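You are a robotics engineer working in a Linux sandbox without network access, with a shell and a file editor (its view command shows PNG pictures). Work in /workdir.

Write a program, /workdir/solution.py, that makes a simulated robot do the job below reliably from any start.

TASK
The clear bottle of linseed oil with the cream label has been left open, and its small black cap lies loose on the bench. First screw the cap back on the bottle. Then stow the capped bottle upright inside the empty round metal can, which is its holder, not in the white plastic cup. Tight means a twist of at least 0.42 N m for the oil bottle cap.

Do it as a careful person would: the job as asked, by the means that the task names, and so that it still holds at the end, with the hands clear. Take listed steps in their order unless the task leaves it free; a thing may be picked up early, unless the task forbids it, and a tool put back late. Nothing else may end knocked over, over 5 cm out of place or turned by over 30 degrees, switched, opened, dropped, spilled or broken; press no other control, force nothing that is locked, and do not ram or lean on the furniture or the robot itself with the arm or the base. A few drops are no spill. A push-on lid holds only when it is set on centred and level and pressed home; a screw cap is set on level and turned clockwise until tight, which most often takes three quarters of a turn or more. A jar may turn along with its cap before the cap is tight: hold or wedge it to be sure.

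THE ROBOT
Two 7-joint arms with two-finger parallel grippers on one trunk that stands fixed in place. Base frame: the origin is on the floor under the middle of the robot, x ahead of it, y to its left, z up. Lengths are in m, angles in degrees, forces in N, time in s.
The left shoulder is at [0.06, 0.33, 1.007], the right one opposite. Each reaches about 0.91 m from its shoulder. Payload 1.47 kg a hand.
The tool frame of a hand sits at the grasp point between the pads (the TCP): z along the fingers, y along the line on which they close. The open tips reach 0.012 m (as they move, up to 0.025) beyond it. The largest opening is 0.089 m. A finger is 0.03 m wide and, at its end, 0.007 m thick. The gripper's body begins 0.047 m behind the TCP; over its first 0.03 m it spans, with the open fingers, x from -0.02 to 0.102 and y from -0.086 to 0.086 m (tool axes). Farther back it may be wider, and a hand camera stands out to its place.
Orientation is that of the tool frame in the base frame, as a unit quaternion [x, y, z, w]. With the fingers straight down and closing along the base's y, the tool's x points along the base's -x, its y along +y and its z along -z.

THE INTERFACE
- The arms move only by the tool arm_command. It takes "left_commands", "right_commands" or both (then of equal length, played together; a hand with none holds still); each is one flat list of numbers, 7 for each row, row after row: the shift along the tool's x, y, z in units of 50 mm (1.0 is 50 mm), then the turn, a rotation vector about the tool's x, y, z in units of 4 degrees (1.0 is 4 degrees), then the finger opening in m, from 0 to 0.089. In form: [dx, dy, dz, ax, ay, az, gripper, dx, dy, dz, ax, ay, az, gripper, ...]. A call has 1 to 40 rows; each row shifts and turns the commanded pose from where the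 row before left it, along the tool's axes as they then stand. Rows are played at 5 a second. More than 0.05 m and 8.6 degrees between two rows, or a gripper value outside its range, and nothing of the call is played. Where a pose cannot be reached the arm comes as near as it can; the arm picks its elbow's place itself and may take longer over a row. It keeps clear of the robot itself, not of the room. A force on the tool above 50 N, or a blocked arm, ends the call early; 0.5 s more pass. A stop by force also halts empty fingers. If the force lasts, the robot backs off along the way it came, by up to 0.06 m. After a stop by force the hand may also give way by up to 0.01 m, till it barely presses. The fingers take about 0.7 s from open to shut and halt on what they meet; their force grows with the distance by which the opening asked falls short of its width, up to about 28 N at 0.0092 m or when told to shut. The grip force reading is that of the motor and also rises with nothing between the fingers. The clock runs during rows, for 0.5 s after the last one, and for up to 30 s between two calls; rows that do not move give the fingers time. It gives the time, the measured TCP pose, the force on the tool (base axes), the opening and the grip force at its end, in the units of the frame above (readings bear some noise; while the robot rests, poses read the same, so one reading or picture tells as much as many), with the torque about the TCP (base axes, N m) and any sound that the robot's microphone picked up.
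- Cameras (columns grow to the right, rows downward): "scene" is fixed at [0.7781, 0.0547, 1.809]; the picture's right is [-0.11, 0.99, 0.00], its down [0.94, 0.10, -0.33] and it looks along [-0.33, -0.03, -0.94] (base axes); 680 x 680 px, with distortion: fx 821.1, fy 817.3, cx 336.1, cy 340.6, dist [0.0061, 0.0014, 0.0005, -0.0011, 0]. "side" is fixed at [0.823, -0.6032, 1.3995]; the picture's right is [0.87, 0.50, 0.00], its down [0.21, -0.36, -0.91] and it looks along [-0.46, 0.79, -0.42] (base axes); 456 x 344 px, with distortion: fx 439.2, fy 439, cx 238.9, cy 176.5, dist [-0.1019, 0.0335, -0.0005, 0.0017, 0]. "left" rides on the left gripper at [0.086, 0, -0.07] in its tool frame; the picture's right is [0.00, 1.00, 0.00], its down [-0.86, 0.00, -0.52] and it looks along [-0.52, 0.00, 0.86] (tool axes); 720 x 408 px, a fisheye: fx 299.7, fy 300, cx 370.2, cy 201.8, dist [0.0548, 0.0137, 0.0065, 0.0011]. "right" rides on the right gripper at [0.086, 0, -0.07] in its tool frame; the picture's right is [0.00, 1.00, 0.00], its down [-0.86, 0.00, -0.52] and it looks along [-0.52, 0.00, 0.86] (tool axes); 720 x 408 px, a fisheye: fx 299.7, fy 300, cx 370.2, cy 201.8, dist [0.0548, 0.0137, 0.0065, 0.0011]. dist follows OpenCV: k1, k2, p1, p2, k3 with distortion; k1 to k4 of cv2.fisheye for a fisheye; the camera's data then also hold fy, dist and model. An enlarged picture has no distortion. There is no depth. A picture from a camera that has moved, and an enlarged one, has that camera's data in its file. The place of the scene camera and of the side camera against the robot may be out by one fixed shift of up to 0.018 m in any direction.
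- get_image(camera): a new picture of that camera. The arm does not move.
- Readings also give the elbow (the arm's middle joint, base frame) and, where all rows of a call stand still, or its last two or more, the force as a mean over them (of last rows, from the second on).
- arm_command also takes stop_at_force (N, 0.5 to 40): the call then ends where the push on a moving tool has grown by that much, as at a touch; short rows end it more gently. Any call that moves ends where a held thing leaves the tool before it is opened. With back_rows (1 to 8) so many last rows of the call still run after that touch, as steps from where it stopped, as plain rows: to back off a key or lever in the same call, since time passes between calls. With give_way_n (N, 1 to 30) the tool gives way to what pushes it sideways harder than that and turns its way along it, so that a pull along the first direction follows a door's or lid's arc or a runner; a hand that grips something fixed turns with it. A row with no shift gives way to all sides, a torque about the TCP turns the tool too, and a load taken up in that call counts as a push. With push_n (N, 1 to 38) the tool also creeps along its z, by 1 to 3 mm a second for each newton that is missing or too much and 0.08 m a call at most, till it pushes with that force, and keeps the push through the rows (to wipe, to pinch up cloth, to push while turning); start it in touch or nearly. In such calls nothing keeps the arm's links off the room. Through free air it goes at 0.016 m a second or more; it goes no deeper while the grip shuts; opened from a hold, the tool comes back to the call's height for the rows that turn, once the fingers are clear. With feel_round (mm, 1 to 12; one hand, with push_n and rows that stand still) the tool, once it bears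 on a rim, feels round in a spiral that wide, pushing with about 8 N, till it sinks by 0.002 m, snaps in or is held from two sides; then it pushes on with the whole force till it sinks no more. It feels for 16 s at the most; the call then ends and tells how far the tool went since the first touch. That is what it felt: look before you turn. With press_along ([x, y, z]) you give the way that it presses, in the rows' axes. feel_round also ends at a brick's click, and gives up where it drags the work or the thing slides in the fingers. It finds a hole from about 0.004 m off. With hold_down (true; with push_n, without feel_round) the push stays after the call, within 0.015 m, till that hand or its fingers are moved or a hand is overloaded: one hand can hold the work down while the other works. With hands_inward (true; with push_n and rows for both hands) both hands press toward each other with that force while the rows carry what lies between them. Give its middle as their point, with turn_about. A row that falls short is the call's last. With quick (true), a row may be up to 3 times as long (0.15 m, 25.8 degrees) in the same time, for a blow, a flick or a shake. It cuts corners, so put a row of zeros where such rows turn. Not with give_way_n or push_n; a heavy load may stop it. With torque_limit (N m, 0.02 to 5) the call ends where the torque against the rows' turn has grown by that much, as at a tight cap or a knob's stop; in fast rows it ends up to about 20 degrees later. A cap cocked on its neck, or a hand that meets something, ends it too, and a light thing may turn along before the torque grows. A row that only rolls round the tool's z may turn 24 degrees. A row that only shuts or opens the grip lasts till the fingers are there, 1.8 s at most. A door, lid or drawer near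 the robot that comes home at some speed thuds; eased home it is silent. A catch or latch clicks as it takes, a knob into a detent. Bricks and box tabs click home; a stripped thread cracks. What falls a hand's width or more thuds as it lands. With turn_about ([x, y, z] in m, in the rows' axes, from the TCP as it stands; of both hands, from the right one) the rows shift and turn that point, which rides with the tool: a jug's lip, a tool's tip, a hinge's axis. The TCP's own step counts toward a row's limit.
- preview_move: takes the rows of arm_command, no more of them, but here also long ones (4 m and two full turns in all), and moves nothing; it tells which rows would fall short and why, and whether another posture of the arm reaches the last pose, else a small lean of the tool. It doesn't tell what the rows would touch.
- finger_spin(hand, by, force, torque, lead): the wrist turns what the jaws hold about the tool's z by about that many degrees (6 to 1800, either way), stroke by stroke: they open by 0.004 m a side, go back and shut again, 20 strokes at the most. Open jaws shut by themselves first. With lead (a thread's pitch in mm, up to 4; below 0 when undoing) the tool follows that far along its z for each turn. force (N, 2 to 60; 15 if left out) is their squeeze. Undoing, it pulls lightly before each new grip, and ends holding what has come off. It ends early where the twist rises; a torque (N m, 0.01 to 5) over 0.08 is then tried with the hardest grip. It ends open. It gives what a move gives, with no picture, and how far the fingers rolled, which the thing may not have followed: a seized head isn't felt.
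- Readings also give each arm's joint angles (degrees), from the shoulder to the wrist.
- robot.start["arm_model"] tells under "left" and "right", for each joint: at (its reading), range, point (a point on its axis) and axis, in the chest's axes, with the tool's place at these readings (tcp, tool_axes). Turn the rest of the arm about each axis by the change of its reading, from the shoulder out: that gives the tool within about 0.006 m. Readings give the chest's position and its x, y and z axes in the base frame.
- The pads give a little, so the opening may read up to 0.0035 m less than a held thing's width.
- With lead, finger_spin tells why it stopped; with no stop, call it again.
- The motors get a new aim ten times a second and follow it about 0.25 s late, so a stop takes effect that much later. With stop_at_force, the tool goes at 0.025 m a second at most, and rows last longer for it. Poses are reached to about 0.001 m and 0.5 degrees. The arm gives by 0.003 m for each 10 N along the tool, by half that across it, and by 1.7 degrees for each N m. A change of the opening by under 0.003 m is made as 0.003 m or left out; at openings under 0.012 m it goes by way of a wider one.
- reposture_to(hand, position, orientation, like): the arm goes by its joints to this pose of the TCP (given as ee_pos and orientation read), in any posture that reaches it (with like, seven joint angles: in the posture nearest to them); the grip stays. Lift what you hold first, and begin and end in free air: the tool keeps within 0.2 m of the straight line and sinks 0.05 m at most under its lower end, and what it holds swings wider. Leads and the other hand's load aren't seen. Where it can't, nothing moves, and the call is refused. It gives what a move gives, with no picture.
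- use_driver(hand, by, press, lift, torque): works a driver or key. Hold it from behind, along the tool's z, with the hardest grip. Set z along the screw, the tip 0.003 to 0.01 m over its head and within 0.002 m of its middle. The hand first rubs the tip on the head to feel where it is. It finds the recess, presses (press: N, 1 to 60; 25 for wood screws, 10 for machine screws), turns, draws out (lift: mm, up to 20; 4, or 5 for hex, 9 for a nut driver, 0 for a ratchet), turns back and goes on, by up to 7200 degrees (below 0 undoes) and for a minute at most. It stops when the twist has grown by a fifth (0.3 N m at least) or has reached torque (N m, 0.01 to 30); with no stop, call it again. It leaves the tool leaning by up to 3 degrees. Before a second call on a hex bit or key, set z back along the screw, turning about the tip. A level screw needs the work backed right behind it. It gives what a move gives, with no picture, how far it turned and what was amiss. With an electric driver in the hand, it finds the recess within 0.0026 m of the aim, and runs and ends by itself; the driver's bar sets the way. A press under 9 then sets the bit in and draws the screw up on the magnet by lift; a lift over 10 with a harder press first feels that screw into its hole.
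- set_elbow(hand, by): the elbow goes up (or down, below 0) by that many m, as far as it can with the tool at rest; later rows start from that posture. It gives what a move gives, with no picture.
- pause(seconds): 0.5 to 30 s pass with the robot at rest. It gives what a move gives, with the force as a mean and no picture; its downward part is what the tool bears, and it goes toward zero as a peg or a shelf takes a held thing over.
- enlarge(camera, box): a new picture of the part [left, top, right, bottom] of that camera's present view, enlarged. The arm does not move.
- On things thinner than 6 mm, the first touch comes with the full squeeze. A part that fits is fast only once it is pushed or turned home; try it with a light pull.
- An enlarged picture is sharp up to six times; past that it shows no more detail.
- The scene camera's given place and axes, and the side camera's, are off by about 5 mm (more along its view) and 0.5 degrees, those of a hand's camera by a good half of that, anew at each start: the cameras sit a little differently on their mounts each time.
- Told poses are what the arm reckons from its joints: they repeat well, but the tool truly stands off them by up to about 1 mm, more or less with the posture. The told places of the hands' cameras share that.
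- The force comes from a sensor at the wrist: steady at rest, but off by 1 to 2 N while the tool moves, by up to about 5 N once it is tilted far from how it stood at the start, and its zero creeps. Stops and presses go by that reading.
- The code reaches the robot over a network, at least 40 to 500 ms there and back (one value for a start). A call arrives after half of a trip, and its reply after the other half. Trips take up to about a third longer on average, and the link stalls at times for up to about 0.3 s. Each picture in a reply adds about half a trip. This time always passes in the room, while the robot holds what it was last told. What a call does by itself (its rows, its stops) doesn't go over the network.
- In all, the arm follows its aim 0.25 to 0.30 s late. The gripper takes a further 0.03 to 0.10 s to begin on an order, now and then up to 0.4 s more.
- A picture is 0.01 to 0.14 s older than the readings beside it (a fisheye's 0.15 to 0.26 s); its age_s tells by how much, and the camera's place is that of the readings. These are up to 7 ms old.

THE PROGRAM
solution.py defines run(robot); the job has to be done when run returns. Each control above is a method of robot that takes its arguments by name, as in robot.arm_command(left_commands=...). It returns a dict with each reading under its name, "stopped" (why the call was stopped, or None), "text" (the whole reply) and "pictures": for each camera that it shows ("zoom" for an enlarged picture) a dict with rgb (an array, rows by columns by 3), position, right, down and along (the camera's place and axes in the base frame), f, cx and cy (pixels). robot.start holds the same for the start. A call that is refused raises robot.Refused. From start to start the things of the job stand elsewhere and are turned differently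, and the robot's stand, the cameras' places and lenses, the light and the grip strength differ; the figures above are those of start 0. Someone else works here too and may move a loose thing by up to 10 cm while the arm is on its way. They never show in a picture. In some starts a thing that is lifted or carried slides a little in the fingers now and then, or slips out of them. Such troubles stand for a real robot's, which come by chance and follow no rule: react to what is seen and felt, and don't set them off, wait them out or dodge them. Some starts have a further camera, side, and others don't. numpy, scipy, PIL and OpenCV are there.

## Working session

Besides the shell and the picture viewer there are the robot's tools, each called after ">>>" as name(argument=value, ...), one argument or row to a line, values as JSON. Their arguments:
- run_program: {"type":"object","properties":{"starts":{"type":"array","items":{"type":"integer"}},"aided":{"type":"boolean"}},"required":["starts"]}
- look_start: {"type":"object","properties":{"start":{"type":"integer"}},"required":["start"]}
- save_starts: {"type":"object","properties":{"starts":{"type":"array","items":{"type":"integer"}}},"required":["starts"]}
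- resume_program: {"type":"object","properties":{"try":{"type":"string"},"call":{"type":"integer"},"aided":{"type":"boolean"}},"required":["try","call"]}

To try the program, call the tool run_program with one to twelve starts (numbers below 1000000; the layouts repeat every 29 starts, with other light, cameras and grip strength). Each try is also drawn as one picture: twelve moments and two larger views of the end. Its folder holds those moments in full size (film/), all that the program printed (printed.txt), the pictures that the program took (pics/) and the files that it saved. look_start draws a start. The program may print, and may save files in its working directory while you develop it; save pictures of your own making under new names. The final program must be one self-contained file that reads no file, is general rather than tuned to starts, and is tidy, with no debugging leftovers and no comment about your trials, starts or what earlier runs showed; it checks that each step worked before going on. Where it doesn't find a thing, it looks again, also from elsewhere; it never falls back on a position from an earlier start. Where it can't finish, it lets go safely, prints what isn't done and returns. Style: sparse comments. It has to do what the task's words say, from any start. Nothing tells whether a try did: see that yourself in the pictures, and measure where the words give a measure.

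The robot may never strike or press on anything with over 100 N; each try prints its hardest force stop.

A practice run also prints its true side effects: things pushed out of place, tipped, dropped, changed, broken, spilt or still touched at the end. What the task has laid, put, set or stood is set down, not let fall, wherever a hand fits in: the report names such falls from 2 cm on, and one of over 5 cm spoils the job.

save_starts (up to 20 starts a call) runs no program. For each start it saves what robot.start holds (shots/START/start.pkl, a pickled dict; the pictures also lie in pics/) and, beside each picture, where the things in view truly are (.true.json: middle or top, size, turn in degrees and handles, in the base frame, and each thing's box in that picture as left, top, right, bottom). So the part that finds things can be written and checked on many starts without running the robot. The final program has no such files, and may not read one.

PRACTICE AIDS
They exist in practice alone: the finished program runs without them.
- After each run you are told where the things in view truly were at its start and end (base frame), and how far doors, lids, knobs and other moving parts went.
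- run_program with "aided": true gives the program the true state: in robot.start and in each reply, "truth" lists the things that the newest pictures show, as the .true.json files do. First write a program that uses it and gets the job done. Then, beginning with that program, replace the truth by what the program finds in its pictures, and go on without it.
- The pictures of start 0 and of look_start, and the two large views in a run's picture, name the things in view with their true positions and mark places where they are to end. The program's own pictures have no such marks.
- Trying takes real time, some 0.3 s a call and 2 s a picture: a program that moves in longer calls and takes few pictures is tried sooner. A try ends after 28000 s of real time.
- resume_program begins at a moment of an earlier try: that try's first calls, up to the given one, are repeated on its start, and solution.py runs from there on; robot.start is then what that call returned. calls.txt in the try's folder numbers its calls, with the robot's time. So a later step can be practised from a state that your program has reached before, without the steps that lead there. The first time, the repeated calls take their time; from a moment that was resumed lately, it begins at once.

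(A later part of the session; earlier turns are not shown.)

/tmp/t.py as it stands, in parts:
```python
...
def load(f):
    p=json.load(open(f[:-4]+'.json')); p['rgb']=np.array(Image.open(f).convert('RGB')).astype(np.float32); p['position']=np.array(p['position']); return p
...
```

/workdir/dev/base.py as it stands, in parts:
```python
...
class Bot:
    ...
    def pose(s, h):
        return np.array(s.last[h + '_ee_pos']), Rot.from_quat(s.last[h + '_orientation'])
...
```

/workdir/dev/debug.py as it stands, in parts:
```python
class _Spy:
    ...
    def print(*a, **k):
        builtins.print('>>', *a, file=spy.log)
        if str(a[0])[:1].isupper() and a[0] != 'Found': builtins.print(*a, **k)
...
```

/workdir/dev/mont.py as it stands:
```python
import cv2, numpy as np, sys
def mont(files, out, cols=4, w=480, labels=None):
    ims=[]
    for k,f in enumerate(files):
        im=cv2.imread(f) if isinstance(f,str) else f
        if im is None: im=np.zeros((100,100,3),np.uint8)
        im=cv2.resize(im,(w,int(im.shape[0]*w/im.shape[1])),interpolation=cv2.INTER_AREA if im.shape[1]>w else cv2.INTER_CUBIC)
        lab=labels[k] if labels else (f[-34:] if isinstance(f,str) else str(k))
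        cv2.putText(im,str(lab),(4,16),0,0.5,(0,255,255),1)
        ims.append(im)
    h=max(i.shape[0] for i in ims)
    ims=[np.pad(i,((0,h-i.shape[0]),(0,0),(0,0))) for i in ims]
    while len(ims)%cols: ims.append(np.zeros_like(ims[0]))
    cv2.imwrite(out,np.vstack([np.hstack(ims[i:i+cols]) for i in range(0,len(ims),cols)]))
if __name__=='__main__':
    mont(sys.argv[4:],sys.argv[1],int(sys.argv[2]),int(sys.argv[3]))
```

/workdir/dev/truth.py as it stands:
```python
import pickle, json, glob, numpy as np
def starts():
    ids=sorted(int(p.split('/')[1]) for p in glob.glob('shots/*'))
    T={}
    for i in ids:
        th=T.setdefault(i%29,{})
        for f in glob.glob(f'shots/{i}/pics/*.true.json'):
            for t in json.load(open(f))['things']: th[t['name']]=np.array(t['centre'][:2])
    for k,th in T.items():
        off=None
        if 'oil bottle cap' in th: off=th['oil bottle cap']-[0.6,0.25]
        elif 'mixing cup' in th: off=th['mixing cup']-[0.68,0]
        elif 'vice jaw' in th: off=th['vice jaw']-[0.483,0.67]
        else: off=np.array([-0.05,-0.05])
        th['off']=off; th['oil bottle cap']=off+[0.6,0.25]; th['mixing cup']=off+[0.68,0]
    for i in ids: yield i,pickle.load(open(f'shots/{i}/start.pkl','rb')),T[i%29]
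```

```bash
cd /workdir; cat > dev/show.sh <<'E'
#!/bin/bash
grep -vE 'enlarge|^ +find|^[0-9]+ rest<|look<' $1/log.txt | sed -E 's/<(g|stow|survey)\b//g; s/; the commanded pose[^#]*//; s/np.float64//g' | cut -c1-${2:-260}
E
chmod +x dev/show.sh; dev/show.sh runs/044_start323 330 | sed -n 14,85p; echo; dev/show.sh runs/044_start320 | grep -B6 -A4 Setback
```

```text
31 set_grip<clasp<pick_bottle<move_bottle<bring_bottle  t38.5 l [0.7728,0.1427,0.9806] F[-0.7,0.8,1.9] w0.0577 g27.7 q[20,32,-9,107,-9,-22,12]  #bottle[0.775,0.142,0.964]^0
32 move<carry<move_bottle<bring_bottle  t40.2 l [0.7729,0.1425,0.9893] F[-0.9,0.4,-0.2] w0.0577 g27.6 q[20,31,-8,107,-9,-20,12]  #bottle[0.776,0.142,0.973]^0
33 move<carry<move_bottle<bring_bottle  t42.5 l [0.6728,0.0951,0.9889] F[-0.6,0.5,-0.4] w0.0577 g27.4 q[27,18,-8,126,-8,-28,8]  #bottle[0.675,0.094,0.972]^0
34 move<carry<move_bottle<bring_bottle  t44.8 l [0.5711,0.0465,0.9894] F[-0.5,0.5,-0.6] w0.0577 g26.9 q[35,8,-7,142,-2,-32,2]  #bottle[0.573,0.045,0.973]^0
35 lower<touch_down<carry<move_bottle<bring_bottle  t48.3 l [0.5711,0.0462,0.9806] F[-0.4,0.4,1.7] w0.0577 g28.3 q[35,9,-6,142,-2,-34,2] stopped in row 14 (left hand): the force on the tool changed by as much as was asked#bottle[0.573,0.045,0.964]^0
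36 set_grip<let_go<withdraw<move_bottle<bring_bottle  t50.5 l [0.571,0.0461,0.9796] F[-0.6,0.4,1.6] w0.0888 g0.0 q[35,9,-6,142,-2,-34,2] 
37 move<withdraw<move_bottle<bring_bottle  t52.1 l [0.5322,0.0678,1.0025] F[-0.3,0.2,1.6] w0.0888 g0.1 q[35,-2,-6,151,0,-32,0] 
38 move<withdraw<move_bottle<bring_bottle  t53.8 l [0.5314,0.0688,1.1145] F[-0.7,0.2,1.6] w0.0888 g0.0 q[30,-17,0,144,5,-10,-5] 
39 travel<calibrate_left_camera<hold_bottle  t56.8 l [0.5764,0.0456,1.1136] F[-0.1,-0.1,-0.1] w0.0888 g0.0 q[44,30,-27,55,13,98,-46] 
43 travel<calibrate_left_camera<hold_bottle  t64.8 l [0.5758,0.0454,1.1147] F[0.2,0.0,0.3] w0.0888 g0.1 q[58,36,-56,54,30,102,136] 
>> calibrate_left_camera (array([-3.3,  0.7, -4. ]), array([0.57286545, 0.04515468]))
47 travel<hold_bottle  t68.8 l [0.5224,0.2955,1.128] F[0.1,0.2,0.0] w0.0888 g0.1 q[76,-5,-68,92,-4,89,108] 
48 travel<reach_bottle<hold_bottle  t71.5 r [0.5202,0.0308,1.1306] F[0.4,-0.4,0.1] w0.0888 g0.1 q[-26,-21,62,124,-17,16,42] 
51 move<reach_bottle<hold_bottle  t73.9 r [0.5241,0.0344,1.0129] F[0.0,-0.5,-0.1] w0.0888 g0.1 q[-55,-39,88,137,-17,-14,59] 
54 move<reach_bottle<hold_bottle  t76.2 r [0.5665,0.0459,0.9905] F[-0.1,-0.3,0.0] w0.0888 g0.1 q[-70,-41,100,129,-17,-17,60] 
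56 move<hold_bottle  t78.8 r [0.5694,0.0437,0.9598] F[-0.2,-0.7,-0.3] w0.0888 g0.0 q[-71,-74,102,132,7,-36,69] 
57 set_grip<clasp<hold_bottle  t80.3 r [0.5695,0.0437,0.9595] F[-0.1,-0.5,-0.1] w0.0648 g0.0 q[-71,-74,102,132,7,-36,69] 
58 set_grip<clasp<hold_bottle  t82.1 r [0.5695,0.0436,0.9596] F[-0.2,-0.6,-0.2] w0.0596 g27.7 q[-71,-74,102,132,7,-36,69]  #bottle[0.573,0.046,0.964]^0
59 travel<pick_cap  t83.4 l [0.5996,0.2056,1.1131] F[0.0,0.2,0.4] w0.0559 g0.1 q[54,28,-61,69,24,96,86] 
62 move<pick_cap  t86.2 l [0.6003,0.1995,0.9477] F[0.0,-0.1,0.6] w0.0559 g0.0 q[62,29,-59,97,27,70,83] 
65 move<pick_cap  t90.3 l [0.6,0.2013,0.905] F[0.0,0.1,0.2] w0.0559 g0.0 q[62,32,-58,101,30,64,80] 
66 set_grip<clasp<pick_cap  t91.7 l [0.6,0.2012,0.9051] F[0.0,0.1,0.2] w0.0389 g0.1 q[62,32,-58,101,30,64,80] 
67 set_grip<clasp<pick_cap  t93.0 l [0.6,0.2013,0.9051] F[0.0,0.2,0.1] w0.0337 g28.9 q[62,32,-58,101,30,64,80] 
68 move<seat_cap  t95.0 l [0.5988,0.2017,1.1129] F[-0.3,-0.3,-0.1] w0.0337 g27.9 q[55,28,-61,70,24,96,86]  #cap[0.599,0.2,1.096]^0
69 move<seat_cap  t97.0 l [0.5737,0.0458,1.1129] F[0.1,0.0,0.0] w0.0337 g28.2 q[62,38,-63,56,34,102,134]  #cap[0.575,0.045,1.096]^0
>> cap depth 0.0264 edge 0.2069
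73 move<seat_cap  t100.0 l [0.5735,0.0471,1.0869] F[0.0,0.1,0.4] w0.0337 g27.8 q[66,37,-64,64,33,96,133]  #cap[0.574,0.046,1.07]^0
74 lower<seat_cap  t103.8 l [0.5736,0.0468,1.0729] F[-0.4,0.1,0.6] w0.0337 g27.8 q[68,36,-64,67,32,94,133] stopped in row 15 (left hand): the force on the tool changed by as much as was asked#cap[0.575,0.045,1.056]^0
>> cap depth 0.026 edge 0.1669
76 seat_cap  t109.7 l [0.5727,0.0478,1.0636] F[0.3,-0.3,0.9] w0.0337 g27.6 q[69,36,-64,70,32,92,132] the left tool went since the first touch: [-0.0011,0.0009,-0.0094] | stopped in row 10 (left hand): it sank and bears again,or is held from two sides#cap[0.574,0.046,1.047]^0
>> cap depth 0.0264 edge 0.1572
79 screw_stroke<tighten  t119.8 l [0.5723,0.0461,1.0609] F[0.2,-2.1,5.6] w0.0337 g27.6 q[42,24,-18,72,7,86,-94]  #bottle[0.573,0.047,0.964]^0 #cap[0.573,0.047,1.044]^0
80 screw_stroke<tighten  t121.2 l [0.5719,0.0461,1.0608] F[0.4,-0.4,0.7] w0.0337 g28.1 q[40,23,-15,72,6,86,-106] stopped in row 4 (left hand): the torque grew by the amount asked
81 screw_stroke<tighten  t122.3 l [0.5721,0.0464,1.0608] F[0.5,-1.1,0.1] w0.0337 g28.0 q[40,23,-15,72,6,86,-108] 
82 screw_stroke<tighten  t123.4 l [0.5722,0.0464,1.0608] F[0.0,-0.9,0.1] w0.0337 g27.5 q[39,23,-14,71,6,86,-111] 
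83 screw_stroke<tighten  t124.5 l [0.5722,0.0464,1.0608] F[-0.2,-0.7,0.1] w0.0337 g27.7 q[39,23,-14,71,6,86,-114] 
84 screw_stroke<tighten  t125.6 l [0.5721,0.0464,1.0607] F[-0.3,-0.6,-0.1] w0.0337 g27.3 q[39,23,-13,71,5,86,-117] 
>> screw_stroke 0.69
85 set_grip<let_go<withdraw<park<tighten  t127.1 l [0.572,0.0464,1.0607] F[-0.1,0.0,0.2] w0.0514 g0.0 q[39,23,-13,72,5,86,-117] 
86 move<withdraw<park<tighten  t128.6 l [0.5721,0.0461,1.1144] F[0.0,0.2,0.3] w0.0514 g0.0 q[37,27,-13,57,6,97,-117] 
87 park<tighten  t131.2 l [0.4202,0.3306,1.2097] F[0.1,0.2,0.2] w0.0884 g0.1 q[31,-18,-23,93,-7,104,-135] 
88 park<tighten  t136.3 l [0.4203,0.3312,1.2092] F[-1.1,0.3,1.2] w0.0884 g0.1 q[-12,-54,6,138,13,51,-10] 
89 untwist<park<tighten  t137.5 l [0.4199,0.3301,1.21] F[-0.8,0.4,1.3] w0.0884 g0.1 q[0,-53,0,138,0,50,-1] 
91 set_grip<let_go<withdraw<tighten  t139.9 r [0.5692,0.0447,0.9596] F[-0.2,-0.5,0.2] w0.0888 g0.1 q[-71,-74,102,132,8,-35,69] 
92 move<withdraw<tighten  t141.5 r [0.5217,0.032,0.9677] F[0.0,-0.6,-0.1] w0.0888 g0.0 q[-61,-72,100,142,9,-35,68] 
93 move<withdraw<tighten  t143.4 r [0.5214,0.0326,1.1156] F[-0.1,-0.1,0.0] w0.0888 g0.1 q[-37,-30,70,130,-14,2,46] 
>> tighten 264
94 travel<reach_bottle<pick_bottle<move_bottle  t145.0 r [0.5298,0.0149,1.1308] F[-0.1,-0.4,-0.1] w0.0888 g0.0 q[21,-11,16,129,8,7,-5] 
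97 move<reach_bottle<pick_bottle<move_bottle  t147.5 r [0.5334,0.0199,1.0042] F[-0.4,0.0,-0.1] w0.0888 g0.1 q[26,6,12,141,6,-30,-5] 
99 move<reach_bottle<pick_bottle<move_bottle  t149.4 r [0.5705,0.0478,0.9808] F[-0.1,-0.6,0.0] w0.0888 g0.0 q[33,16,5,131,5,-31,-5] 
106 set_grip<clasp<pick_bottle<move_bottle  t152.6 r [0.5701,0.0481,0.9811] F[-0.4,-0.3,0.1] w0.0648 g0.1 q[33,16,5,132,6,-31,-5] 
107 set_grip<clasp<pick_bottle<move_bottle  t154.4 r [0.5698,0.0481,0.9812] F[-0.4,-0.2,0.1] w0.0581 g28.2 q[33,16,5,132,6,-31,-5] 
108 move<carry<move_bottle  t155.3 r [0.5698,0.048,0.9885] F[-0.3,-0.2,-2.1] w0.0581 g28.0 q[33,15,5,131,6,-30,-5]  #bottle[0.573,0.047,0.972]^0 #cap[0.574,0.047,1.051]^0
109 move<carry<move_bottle  t156.4 r [0.5781,0.0714,0.9895] F[-0.2,0.4,-1.8] w0.0581 g28.1 q[13,20,18,124,-28,-27,12]  #bottle[0.582,0.07,0.972]^0 #cap[0.582,0.07,1.052]^0
110 move<carry<move_bottle  t162.1 r [0.5458,0.4295,0.9886] F[-0.1,-0.5,-2.0] w0.0581 g28.1 q[56,82,7,16,-9,20,2] right hand out of reach,approached as far as the arm can: row 25 (row 25: the arm is stretched; short by 0.006 m and 0.0 degrees) #bottle[0.546,0.431,0.972]^1 #cap[0.545,0.431,1.052]^1
112 move<carry<move_bottle  t164.4 r [0.5445,0.4317,0.9876] F[-0.2,-0.3,-2.4] w0.0581 g27.7 q[56,79,6,21,-9,17,3] right hand out of reach,approached as far as the arm can: row 1 (row 1: the arm is stretched; short by 0.011 m and 0.0 degrees) #bottle[0.545,0.433,0.971]^1 #cap[0.544,0.433,1.051]^1
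>> Setback: the right hand fell short of its aim
114 lower<clear_hand  t167.4 r [0.5448,0.4315,0.9806] F[0.2,0.1,0.4] w0.0581 g27.5 q[57,76,2,28,-2,14,1] stopped in row 6 (right hand): the force on the tool changed by as much as was asked#bottle[0.545,0.433,0.964]^0 #cap[0.545,0.433,1.044]^0
115 set_grip<let_go<withdraw<park<clear_hand  t168.9 r [0.5448,0.4315,0.9806] F[-0.1,-0.2,0.2] w0.0888 g0.1 q[57,76,2,27,-2,14,1]  #bottle[0.546,0.433,0.964]^0 #cap[0.546,0.433,1.044]^0
116 move<withdraw<park<clear_hand  t170.4 r [0.5207,0.3935,1.0031] F[-0.2,-0.1,-0.9] w0.0888 g0.1 q[56,53,1,66,-3,-2,2] 
117 move<withdraw<park<clear_hand  t171.9 r [0.5208,0.394,1.0776] F[-0.5,-0.1,0.2] w0.0888 g0.0 q[56,49,2,61,-3,8,1] right hand out of reach,approached as far as the arm can: row 4 (row 4: the arm would meet the other arm; short by 0.015 m and 0.0 degrees)
119 move<withdraw<park<clear_hand  t174.1 r [0.5207,0.394,1.0782] F[-0.1,-0.2,-0.1] w0.0888 g0.0 q[56,49,2,60,-3,8,1] right hand out of reach,approached as far as the arm can: row 1 (row 1: the arm would meet the other arm; short by 0.018 m and 0.0 degrees)
>> Setback: the right hand fell short of its aim
121 move<withdraw<park<clear_hand  t176.8 r [0.4969,0.3554,1.1004] F[-0.1,-0.3,-0.4] w0.0888 g0.0 q[56,36,2,78,-3,3,2] 
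122 move<withdraw<park<clear_hand  t177.8 r [0.4976,0.3565,1.1134] F[0.0,-0.3,-6.7] w0.0888 g0.0 q[56,36,2,77,-3,3,1] 
123 park<clear_hand  t182.9 r [0.4182,-0.3286,1.2125] F[-0.2,-0.2,-0.1] w0.0888 g0.0 q[6,-36,-21,120,30,79,-73] 
124 park<clear_hand  t186.3 r [0.4174,-0.3298,1.2124] F[-0.3,-0.3,0.0] w0.0888 g0.0 q[-24,-56,13,137,24,54,-19] 
125 untwist<park<clear_hand  t187.7 r [0.4197,-0.3304,1.2101] F[-0.4,-0.4,0.0] w0.0888 g0.0 q[0,-53,0,138,0,50,0] 
137 travel<look_down<find_fallen<locate  t197.0 l [0.875,0.2773,1.1557] F[-1.0,0.5,1.3] w0.0884 g0.0 q[2,42,3,50,-3,38,1] 
142 travel<look_down<find_fallen<locate  t201.3 l [0.8778,0.4007,1.1547] F[-1.0,0.1,1.5] w0.0884 g0.1 q[-6,44,1,47,-1,40,0] 
147 park<park_both<search  t206.5 l [0.4199,0.33,1.2099] F[-1.2,0.3,1.4] w0.0884 g0.0 q[-3,-53,3,138,-2,50,6] 
148 park<park_both<search  t207.4 l [0.4204,0.3297,1.21] F[-1.1,0.6,1.3] w0.0884 g0.1 q[1,-53,0,138,-1,50,1] 

44 move<carry<move_bottle<bring_bottle  t76.5 l [0.7907,0.024,0.9891] F[1.6,1.8,-0.9] w0.0584 g27.4 q[23,40,-4,90,-19,-14,20]  #bottle[0.793,0.022,0.971]^0
45 move<carry<move_bottle<bring_bottle  t79.9 l [0.6191,0.0905,0.9924] F[3.2,1.4,3.9] w0.0588 g28.0 q[24,12,-8,136,-23,-34,16]  #bottle[0.633,0.082,0.965]^2
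47 move<carry<move_bottle<bring_bottle  t82.2 l [0.6187,0.0908,0.9922] F[2.3,1.4,8.9] w0.0588 g27.8 q[24,12,-8,136,-23,-34,15]  #bottle[0.632,0.082,0.965]^3
48 move<carry<move_bottle<bring_bottle  t84.1 l [0.5495,0.1082,0.9925] F[5.7,1.4,12.1] w0.0588 g28.2 q[21,3,-9,149,-33,-40,16]  #bottle[0.563,0.098,0.965]^3
50 move<carry<move_bottle<bring_bottle  t86.5 l [0.5486,0.1092,0.9925] F[6.0,3.4,17.5] w0.0588 g27.9 q[20,3,-9,149,-34,-41,17]  #bottle[0.562,0.099,0.965]^3
51 lower<touch_down<carry<move_bottle<bring_bottle  t88.0 l [0.5482,0.1093,0.9924] F[1.3,3.0,2.1] w0.0588 g27.9 q[20,3,-9,149,-34,-40,17] stopped in row 3 (left hand): the force on the tool changed by as much as was asked#bottle[0.561,0.099,0.965]^3
>> Setback: the bottle did not come to rest on the bench
53 lower<clear_hand  t90.7 l [0.5485,0.1093,0.9923] F[1.5,2.7,1.4] w0.0588 g28.1 q[20,3,-9,149,-33,-41,16] stopped in row 3 (left hand): the force on the tool changed by as much as was asked
54 set_grip<let_go<withdraw<park<clear_hand  t92.3 l [0.5485,0.1093,0.9923] F[1.2,2.6,0.6] w0.0883 g0.1 q[20,3,-9,149,-33,-40,16]  #bottle[0.565,0.097,0.964]^0
55 move<withdraw<park<clear_hand  t93.9 l [0.5116,0.135,1.0133] F[1.0,2.7,0.8] w0.0883 g0.0 q[18,-8,-11,156,-42,-38,22] 
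56 move<withdraw<park<clear_hand  t95.8 l [0.5121,0.1359,1.1152] F[2.0,1.8,-0.1] w0.0883 g0.1 q[25,-17,-21,132,-104,-24,86] 
```

```bash
cd /workdir; head -40 runs/044_start323/log.txt | grep -E 'find|survey' | cut -c1-220; dev/show.sh runs/044_start323 300 | sed -n 86,125p; ls runs/044_start323/pics/*scene.png; rm -f /tmp/m.png; python3 dev/mont.py /tmp/m.png 2 680 $(ls runs/044_start323/pics/*scene.png | sed -n 2p) $(ls runs/044_start323/pics/*zoom.png | sed -n 1p)
```

```text
9 look<survey<g scene
10 enlarge<find<logged<update<locate<survey<g scene
   find scene r0.045 h0.090 -> ([0.5609, 0.6298], [1.048, 0.431, 0.0])
11 enlarge<find<logged<update<locate<survey<g scene
   find scene r0.038 h0.075 -> ([0.6801, -0.0495], [1.014, 1.0, 0.0])
12 enlarge<find<logged<update<locate<survey<g scene
   find scene r0.0168 h0.151 -> ([0.7779, 0.1501], [1.027, 0.861, 0.069])
13 enlarge<find<logged<update<locate<survey<g scene
   find scene r0.017 h0.016 -> ([0.5993, 0.2048], [0.996, 0.778, 0.014])
>> survey ({'can': [0.561, 0.63], 'cup': [0.68, -0.05], 'bottle': [0.778, 0.15], 'cap': [0.599, 0.205]}, np.float64(0.47600000000000015), {})
16 enlarge<find<logged<sight_bottle<reach_bottle<pick_bottle<move_bottle<bring_bottle left
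   find left r0.0168 h0.151 -> ([0.7769, 0.1426], [0.989, 0.896, 0.035])
19 enlarge<find<logged<sight_bottle<reach_bottle<pick_bottle<move_bottle<bring_bottle left
   find left r0.0168 h0.151 -> ([0.7774, 0.1429], [0.991, 0.979, 0.007])
   find left r0.0168 h0.151 -> ([0.7771, 0.1427], [1.011, 0.965, 0.007])
23 enlarge<find<logged<pick_bottle<move_bottle<bring_bottle scene
24 enlarge<find<logged<pick_bottle<move_bottle<bring_bottle scene
25 enlarge<find<logged<pick_bottle<move_bottle<bring_bottle scene
   find scene r0.045 h0.090 -> None
26 enlarge<find<logged<pick_bottle<move_bottle<bring_bottle scene
   find scene r0.038 h0.075 -> ([0.68, -0.0495], [1.014, 1.0, 0.0])
27 enlarge<find<logged<pick_bottle<move_bottle<bring_bottle scene
149 travel<look_down<search  t211.5 r [0.4101,0.2759,1.1676] F[-0.2,-0.5,0.1] w0.0888 g0.0 q[18,18,50,90,-38,33,32] stops so far: 1,the hardest at 50 N | stopped in row 17 (right hand): the force on the tool passed its limit at 50 N (the readings are from after the stop)
150 park<travel<look_down<search  t216.2 r [0.4187,-0.3297,1.2101] F[-0.2,-0.3,0.1] w0.0888 g0.2 q[9,-40,-22,123,27,74,-67] stops so far: 1,the hardest at 50 N
151 park<travel<look_down<search  t218.5 r [0.4184,-0.3299,1.2103] F[-0.1,-0.3,0.0] w0.0888 g0.0 q[-21,-55,11,138,21,53,-16] stops so far: 1,the hardest at 50 N
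152 untwist<park<travel<look_down<search  t219.8 r [0.4204,-0.329,1.2105] F[-0.2,-0.4,0.3] w0.0888 g0.2 q[0,-53,0,138,0,50,0] stops so far: 1,the hardest at 50 N
154 move<travel<look_down<search  t225.3 r [0.4162,0.3319,1.1617] F[0.2,1.6,-1.4] w0.0884 g0.0 q[25,29,48,81,-45,28,31] right hand out of reach,approached as far as the arm can: row 19 (row 19: the arm would meet the other arm; short by 0.039 m and 3.0 degrees) | stops so far: 2,the hardest at 74 N 
>> Setback: stopped in row 19 (left hand): the force on the tool passed its limit at 74 N (the readings are from after the stop) (hand on the other arm)
156 park<clear_hand  t230.9 r [0.4215,-0.3306,1.2129] F[-0.2,-0.2,0.1] w0.0888 g0.0 q[-6,-32,-14,118,36,83,-78] stops so far: 2,the hardest at 74 N
157 park<clear_hand  t233.4 r [0.4223,-0.3306,1.2131] F[-0.5,-0.4,0.1] w0.0888 g0.1 q[-32,-56,17,136,31,57,-24] stops so far: 2,the hardest at 74 N
158 untwist<park<clear_hand  t235.0 r [0.4197,-0.3297,1.2099] F[-0.3,-0.4,0.2] w0.0888 g0.1 q[0,-53,0,138,0,50,0] stops so far: 2,the hardest at 74 N
161 park<clear_hand  t238.8 l [0.4198,0.3301,1.2095] F[-0.7,0.2,1.3] w0.0888 g0.0 q[-1,-53,1,138,-1,50,2] stops so far: 2,the hardest at 74 N
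>> survey ({'can': [0.519, -0.247], 'cup': [0.68, -0.05], 'bottle': [0.543, 0.443]}, (0.47600000000000015), {})
>> work_place ((0.2024999999999999), array([0.576, 0.075]), (15.0))
174 travel<reach_bottle<pick_bottle<move_bottle<bring_bottle  t244.8 l [0.5039,0.405,1.1297] F[-0.4,-0.2,1.5] w0.0888 g0.0 q[-43,-42,36,143,-16,28,50] stops so far: 2,the hardest at 74 N
177 move<reach_bottle<pick_bottle<move_bottle<bring_bottle  t247.2 l [0.5094,0.3994,1.0028] F[-0.5,-0.1,1.4] w0.0888 g0.1 q[-65,-52,64,158,-21,0,73] stops so far: 2,the hardest at 74 N
179 move<reach_bottle<pick_bottle<move_bottle<bring_bottle  t249.2 l [0.5433,0.4318,0.9804] F[-0.4,-0.1,1.6] w0.0888 g0.1 q[-83,-50,75,154,-22,-9,74] stops so far: 2,the hardest at 74 N
184 set_grip<clasp<pick_bottle<move_bottle<bring_bottle  t251.6 l [0.5429,0.4318,0.9804] F[-0.4,0.0,1.7] w0.0648 g0.0 q[-83,-50,75,154,-22,-9,74] stops so far: 2,the hardest at 74 N
185 set_grip<clasp<pick_bottle<move_bottle<bring_bottle  t252.9 l [0.5431,0.4314,0.9805] F[-0.5,-0.1,4.1] w0.0596 g27.6 q[-83,-50,75,154,-22,-9,74] stops so far: 2,the hardest at 74 N #bottle[0.545,0.434,0.964]^0 #cap[0.545,0.434,1.044]^0
186 move<carry<move_bottle<bring_bottle  t253.9 l [0.5425,0.4317,0.9879] F[-0.4,0.2,-0.4] w0.0596 g27.5 q[-82,-49,73,153,-22,-8,74] stops so far: 2,the hardest at 74 N #bottle[0.545,0.434,0.972]^0 #cap[0.545,0.434,1.051]^0
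187 move<carry<move_bottle<bring_bottle  t257.0 l [0.5573,0.2548,0.988] F[-0.6,0.6,-0.3] w0.0596 g27.8 q[-70,-44,72,155,-30,-29,66] stops so far: 2,the hardest at 74 N #bottle[0.561,0.255,0.972]^0 #cap[0.561,0.256,1.051]^0
188 move<carry<move_bottle<bring_bottle  t260.1 l [0.571,0.0769,0.9882] F[-0.8,0.7,-0.7] w0.0596 g27.5 q[-85,-33,94,140,-42,-45,58] stops so far: 2,the hardest at 74 N #bottle[0.574,0.075,0.972]^1 #cap[0.575,0.076,1.051]^1
189 lower<touch_down<carry<move_bottle<bring_bottle  t263.1 l [0.5712,0.0772,0.9804] F[-0.6,0.5,1.6] w0.0596 g27.4 q[-87,-34,95,140,-40,-46,57] stops so far: 2,the hardest at 74 N | stopped in row 11 (left hand): the force on the tool changed by as much as was asked#bottle[0.574,0.075,0.964]^0 #cap[
190 set_grip<let_go<withdraw<move_bottle<bring_bottle  t264.6 l [0.5712,0.0772,0.9805] F[-0.9,0.6,1.7] w0.0888 g0.1 q[-87,-34,95,140,-40,-46,57] stops so far: 2,the hardest at 74 N #cap[0.574,0.075,1.044]^0
191 move<withdraw<move_bottle<bring_bottle  t266.1 l [0.5313,0.0969,1.0034] F[-0.5,0.6,1.5] w0.0888 g0.1 q[-70,-31,77,148,-46,-45,57] stops so far: 2,the hardest at 74 N
192 move<withdraw<move_bottle<bring_bottle  t267.8 l [0.5311,0.0971,1.1156] F[-1.0,0.0,1.6] w0.0888 g0.0 q[-49,-27,50,130,-86,-34,92] stops so far: 2,the hardest at 74 N
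193 park  t270.0 l [0.4195,0.3298,1.2104] F[-0.2,0.5,0.9] w0.0888 g0.2 q[-64,-23,25,105,-129,-78,111] stops so far: 2,the hardest at 74 N
194 park  t271.5 l [0.4197,0.3299,1.2099] F[-0.8,0.5,1.2] w0.0888 g0.1 q[-73,-38,29,109,-130,-72,135] stops so far: 2,the hardest at 74 N
195 untwist<park  t275.0 l [0.4204,0.3298,1.21] F[-0.7,0.6,1.1] w0.0888 g0.0 q[0,-53,0,138,0,50,0] stops so far: 2,the hardest at 74 N
197 travel<reach_bottle<pick_bottle<move_bottle  t279.8 r [0.5328,0.0401,1.1304] F[-0.1,-0.1,0.0] w0.0888 g0.1 q[22,-7,17,125,8,7,-6] stops so far: 2,the hardest at 74 N
200 move<reach_bottle<pick_bottle<move_bottle  t282.2 r [0.5342,0.0448,1.0037] F[-0.3,-0.2,0.1] w0.0888 g0.1 q[43,8,-4,138,-1,-29,1] stops so far: 2,the hardest at 74 N
202 move<reach_bottle<pick_bottle<move_bottle  t284.9 r [0.5695,0.0746,0.9803] F[-0.2,-0.5,0.2] w0.0888 g0.1 q[42,18,-4,128,-1,-29,2] stops so far: 2,the hardest at 74 N
207 set_grip<clasp<pick_bottle<move_bottle  t287.3 r [0.5695,0.0746,0.9802] F[-0.1,-0.4,0.2] w0.0648 g0.0 q[42,18,-4,128,-1,-29,2] stops so far: 2,the hardest at 74 N
208 set_grip<clasp<pick_bottle<move_bottle  t288.6 r [0.57,0.0749,0.9804] F[-0.9,-0.4,0.3] w0.0588 g28.0 q[42,19,-4,128,-1,-29,2] stops so far: 2,the hardest at 74 N #bottle[0.575,0.075,0.964]^0 #cap[0.575,0.074,1.044]^0
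209 move<carry<move_bottle  t289.6 r [0.5702,0.0748,0.9867] F[-0.1,-0.2,-2.3] w0.0588 g28.1 q[42,18,-4,128,-1,-28,2] stops so far: 2,the hardest at 74 N #bottle[0.575,0.074,0.97]^0 #cap[0.575,0.074,1.05]^0
210 move<carry<move_bottle  t292.4 r [0.5695,-0.0686,0.9883] F[-0.4,-0.2,-2.1] w0.0588 g27.7 q[52,8,-14,142,32,-34,-16] stops so far: 2,the hardest at 74 N #bottle[0.574,-0.07,0.971]^1 #cap[0.574,-0.071,1.051]^1
211 move<carry<move_bottle  t294.5 r [0.6182,-0.1604,0.9877] F[-0.2,-0.5,-1.6] w0.0588 g27.5 q[54,15,-20,131,60,-36,-31] stops so far: 2,the hardest at 74 N #bottle[0.622,-0.163,0.971]^0 #cap[0.622,-0.164,1.05]^0
212 lower<touch_down<carry<move_bottle  t297.6 r [0.6186,-0.1603,0.981] F[-0.1,-0.1,0.3] w0.0588 g28.1 q[57,16,-23,132,58,-36,-27] stops so far: 2,the hardest at 74 N | stopped in row 12 (right hand): the force on the tool changed by as much as was asked#bottle[0.622,-0.163,0.964]^0 #cap[0.622,-0.16
213 set_grip<let_go<withdraw<move_bottle  t299.1 r [0.6186,-0.1603,0.981] F[-0.1,-0.4,0.2] w0.0884 g0.0 q[57,16,-23,132,58,-36,-27] stops so far: 2,the hardest at 74 N
214 move<withdraw<move_bottle  t300.6 r [0.5735,-0.1573,1.0032] F[-0.1,-0.4,0.3] w0.0884 g0.1 q[61,8,-21,137,67,-39,-36] stops so far: 2,the hardest at 74 N
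215 move<withdraw<move_bottle  t302.3 r [0.5736,-0.1582,1.1146] F[0.4,-0.5,0.1] w0.0884 g0.0 q[62,-1,-20,118,100,-40,-78] stops so far: 2,the hardest at 74 N
216 travel  t303.8 r [0.4684,-0.2237,1.1295] F[-0.3,-0.2,0.3] w0.0884 g0.0 q[63,-8,-16,117,118,-65,-83] stops so far: 2,the hardest at 74 N
runs/044_start323/pics/000_scene.png
runs/044_start323/pics/012_scene.png
runs/044_start323/pics/027_scene.png
runs/044_start323/pics/122_scene.png
runs/044_start323/pics/152_scene.png
runs/044_start323/pics/189_scene.png
runs/044_start323/pics/208_scene.png
runs/044_start323/pics/233_scene.png
runs/044_start323/pics/255_scene.png
```

View /tmp/m.png

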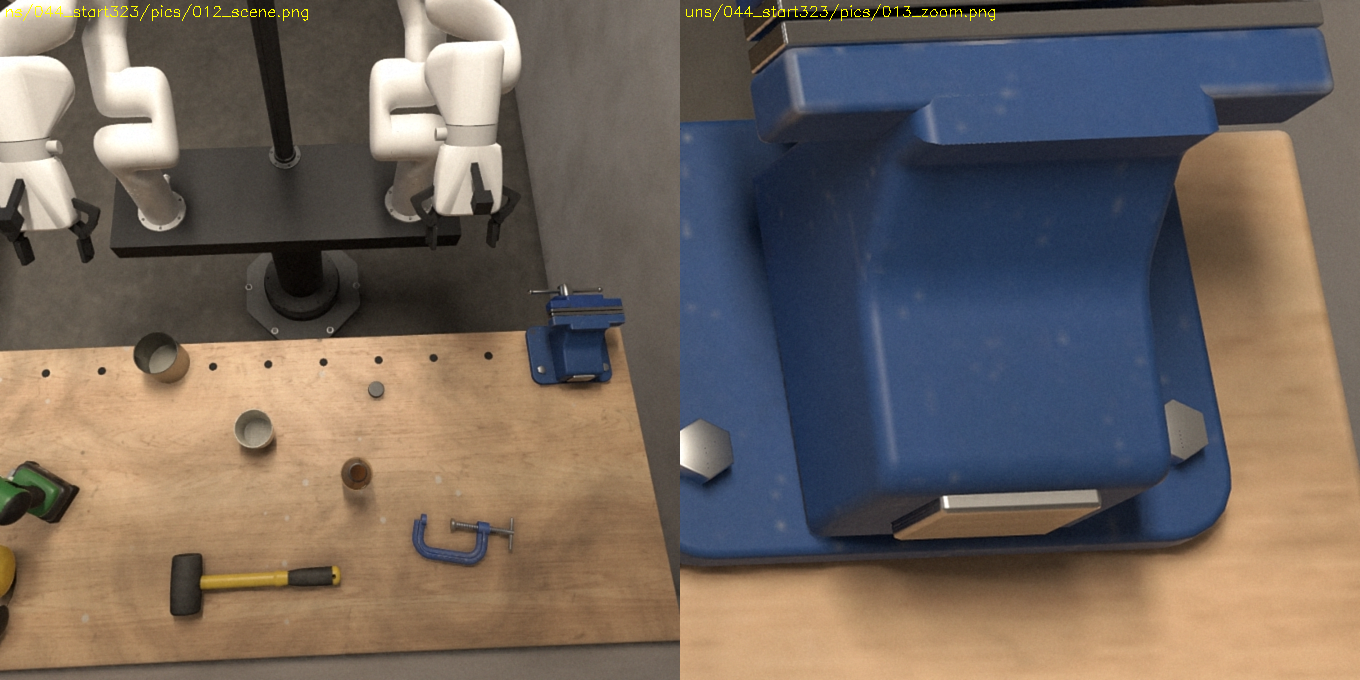

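```bash
cd /workdir; cat dev/t_static.py; nproc; ls shots/0 shots/0/pics; python3 -c "
import json; print(json.load(open('/workdir/shots/0/pics/000_scene.true.json')))"
```

```text
import sys,os
sys.path.insert(0,'/workdir/dev')
import numpy as np
from main import *
from truth import starts
from multiprocessing import Pool
class R:
    def __init__(s,st): s.start=st
def one(a):
    i,st,T=a
    b=Bench(R(st)); b.align_scene_camera()
    pic=b.corrected(st['pictures']['scene'],'scene')
    out=[]
    for n,tn in (('can','quench can'),('cup','mixing cup'),('bottle','linseed oil bottle'),('cap','oil bottle cap')):
        c=candidates(pic,b.shape[n],b.LOW,b.FAR,6)
        k=[j for j,(sc,xy) in enumerate(c) if apart(xy,T[tn])<0.04]
        f=fit_outline(pic,b.shape[n],c[k[0]][1]) if k else None
        out.append((k[0],c[k[0]][0],apart(f.xy,T[tn]),f.scale,f.share,f.against) if k else (9,0,0,1,0,0))
        b.place[n]=T[tn]
    cross=[]
    for n,tn in (('can','mixing cup'),('cup','quench can')):
        c=candidates(pic,b.shape[n],T[tn]-0.03,T[tn]+0.03,1)[0]; f=fit_outline(pic,b.shape[n],c[1])
        if c[0]>0.4 and abs(f.scale-1.01)<0.053 and f.share>0.42 and f.against<0.2*f.share: cross.append((i,n,round(c[0],2),np.round(f[1:],2)))
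    b.find_edge(pic); b.map_clutter(pic)
    fr=b.clutter_gap(grid((b.edge+0.06,-0.15),(b.edge+0.25,0.3),0.01,0))
    return i,b.edge-T['off'][0],(fr<0.04).mean(),out,cross,np.linalg.norm(b.mount['scene'])
if __name__=='__main__':
    cv2.setNumThreads(1)
    with Pool(os.cpu_count()) as p: res=p.map(one,list(starts()))
    np.set_printoptions(precision=3,suppress=True)
    print('edge',np.percentile([r[1] for r in res],[0,5,50,95,100]))
    print('clutter',np.percentile([r[2] for r in res],[0,50,75,95,100]))
    print('cross',[r[4] for r in res if r[4]]); print('mount',np.percentile([r[5] for r in res],[0,5,50,95,100]))
    for j,n in enumerate(('can','cup','bottle','cap')):
        a=np.array([r[3][j] for r in res]); ok=a[:,0]<9
        print(n,'missing',[r[0] for r in res if r[3][j][0]==9],'not first',[r[0] for r in res if 0<r[3][j][0]<9]); print(np.percentile(a[ok,1:],[0,5,50,95,100],axis=0))
2
shots/0:
pics
start.pkl

shots/0/pics:
000_left.json
000_left.png
000_left.true.json
000_right.json
000_right.png
000_right.true.json
000_scene.json
000_scene.png
000_scene.true.json
000_side.json
000_side.png
000_side.true.json
{'time_s': 0.0, 'things': [{'name': 'linseed oil bottle', 'centre': [0.692, 0.105, 0.964], 'size': [0.06, 0.06, 0.168], 'yaw': -152.0, 'tilt': 0, 'foot_top_z': [0.88, 1.048], 'box': [357, 505, 422, 576]}, {'name': 'quench can', 'centre': [0.532, -0.164, 0.925], 'size': [0.09, 0.09, 0.09], 'yaw': 55.0, 'tilt': 0, 'foot_top_z': [0.88, 0.97], 'box': [103, 322, 202, 422]}, {'name': 'oil bottle cap', 'centre': [0.6, 0.25, 0.888], 'size': [0.034, 0.034, 0.016], 'yaw': 180.0, 'tilt': 0, 'foot_top_z': [0.88, 0.896], 'box': [505, 458, 538, 491]}, {'name': 'mixing cup', 'centre': [0.68, 0.0, 0.918], 'size': [0.076, 0.074, 0.075], 'yaw': 180.0, 'tilt': 0, 'foot_top_z':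 [0.88, 0.955], 'box': [247, 481, 323, 557]}]}
```

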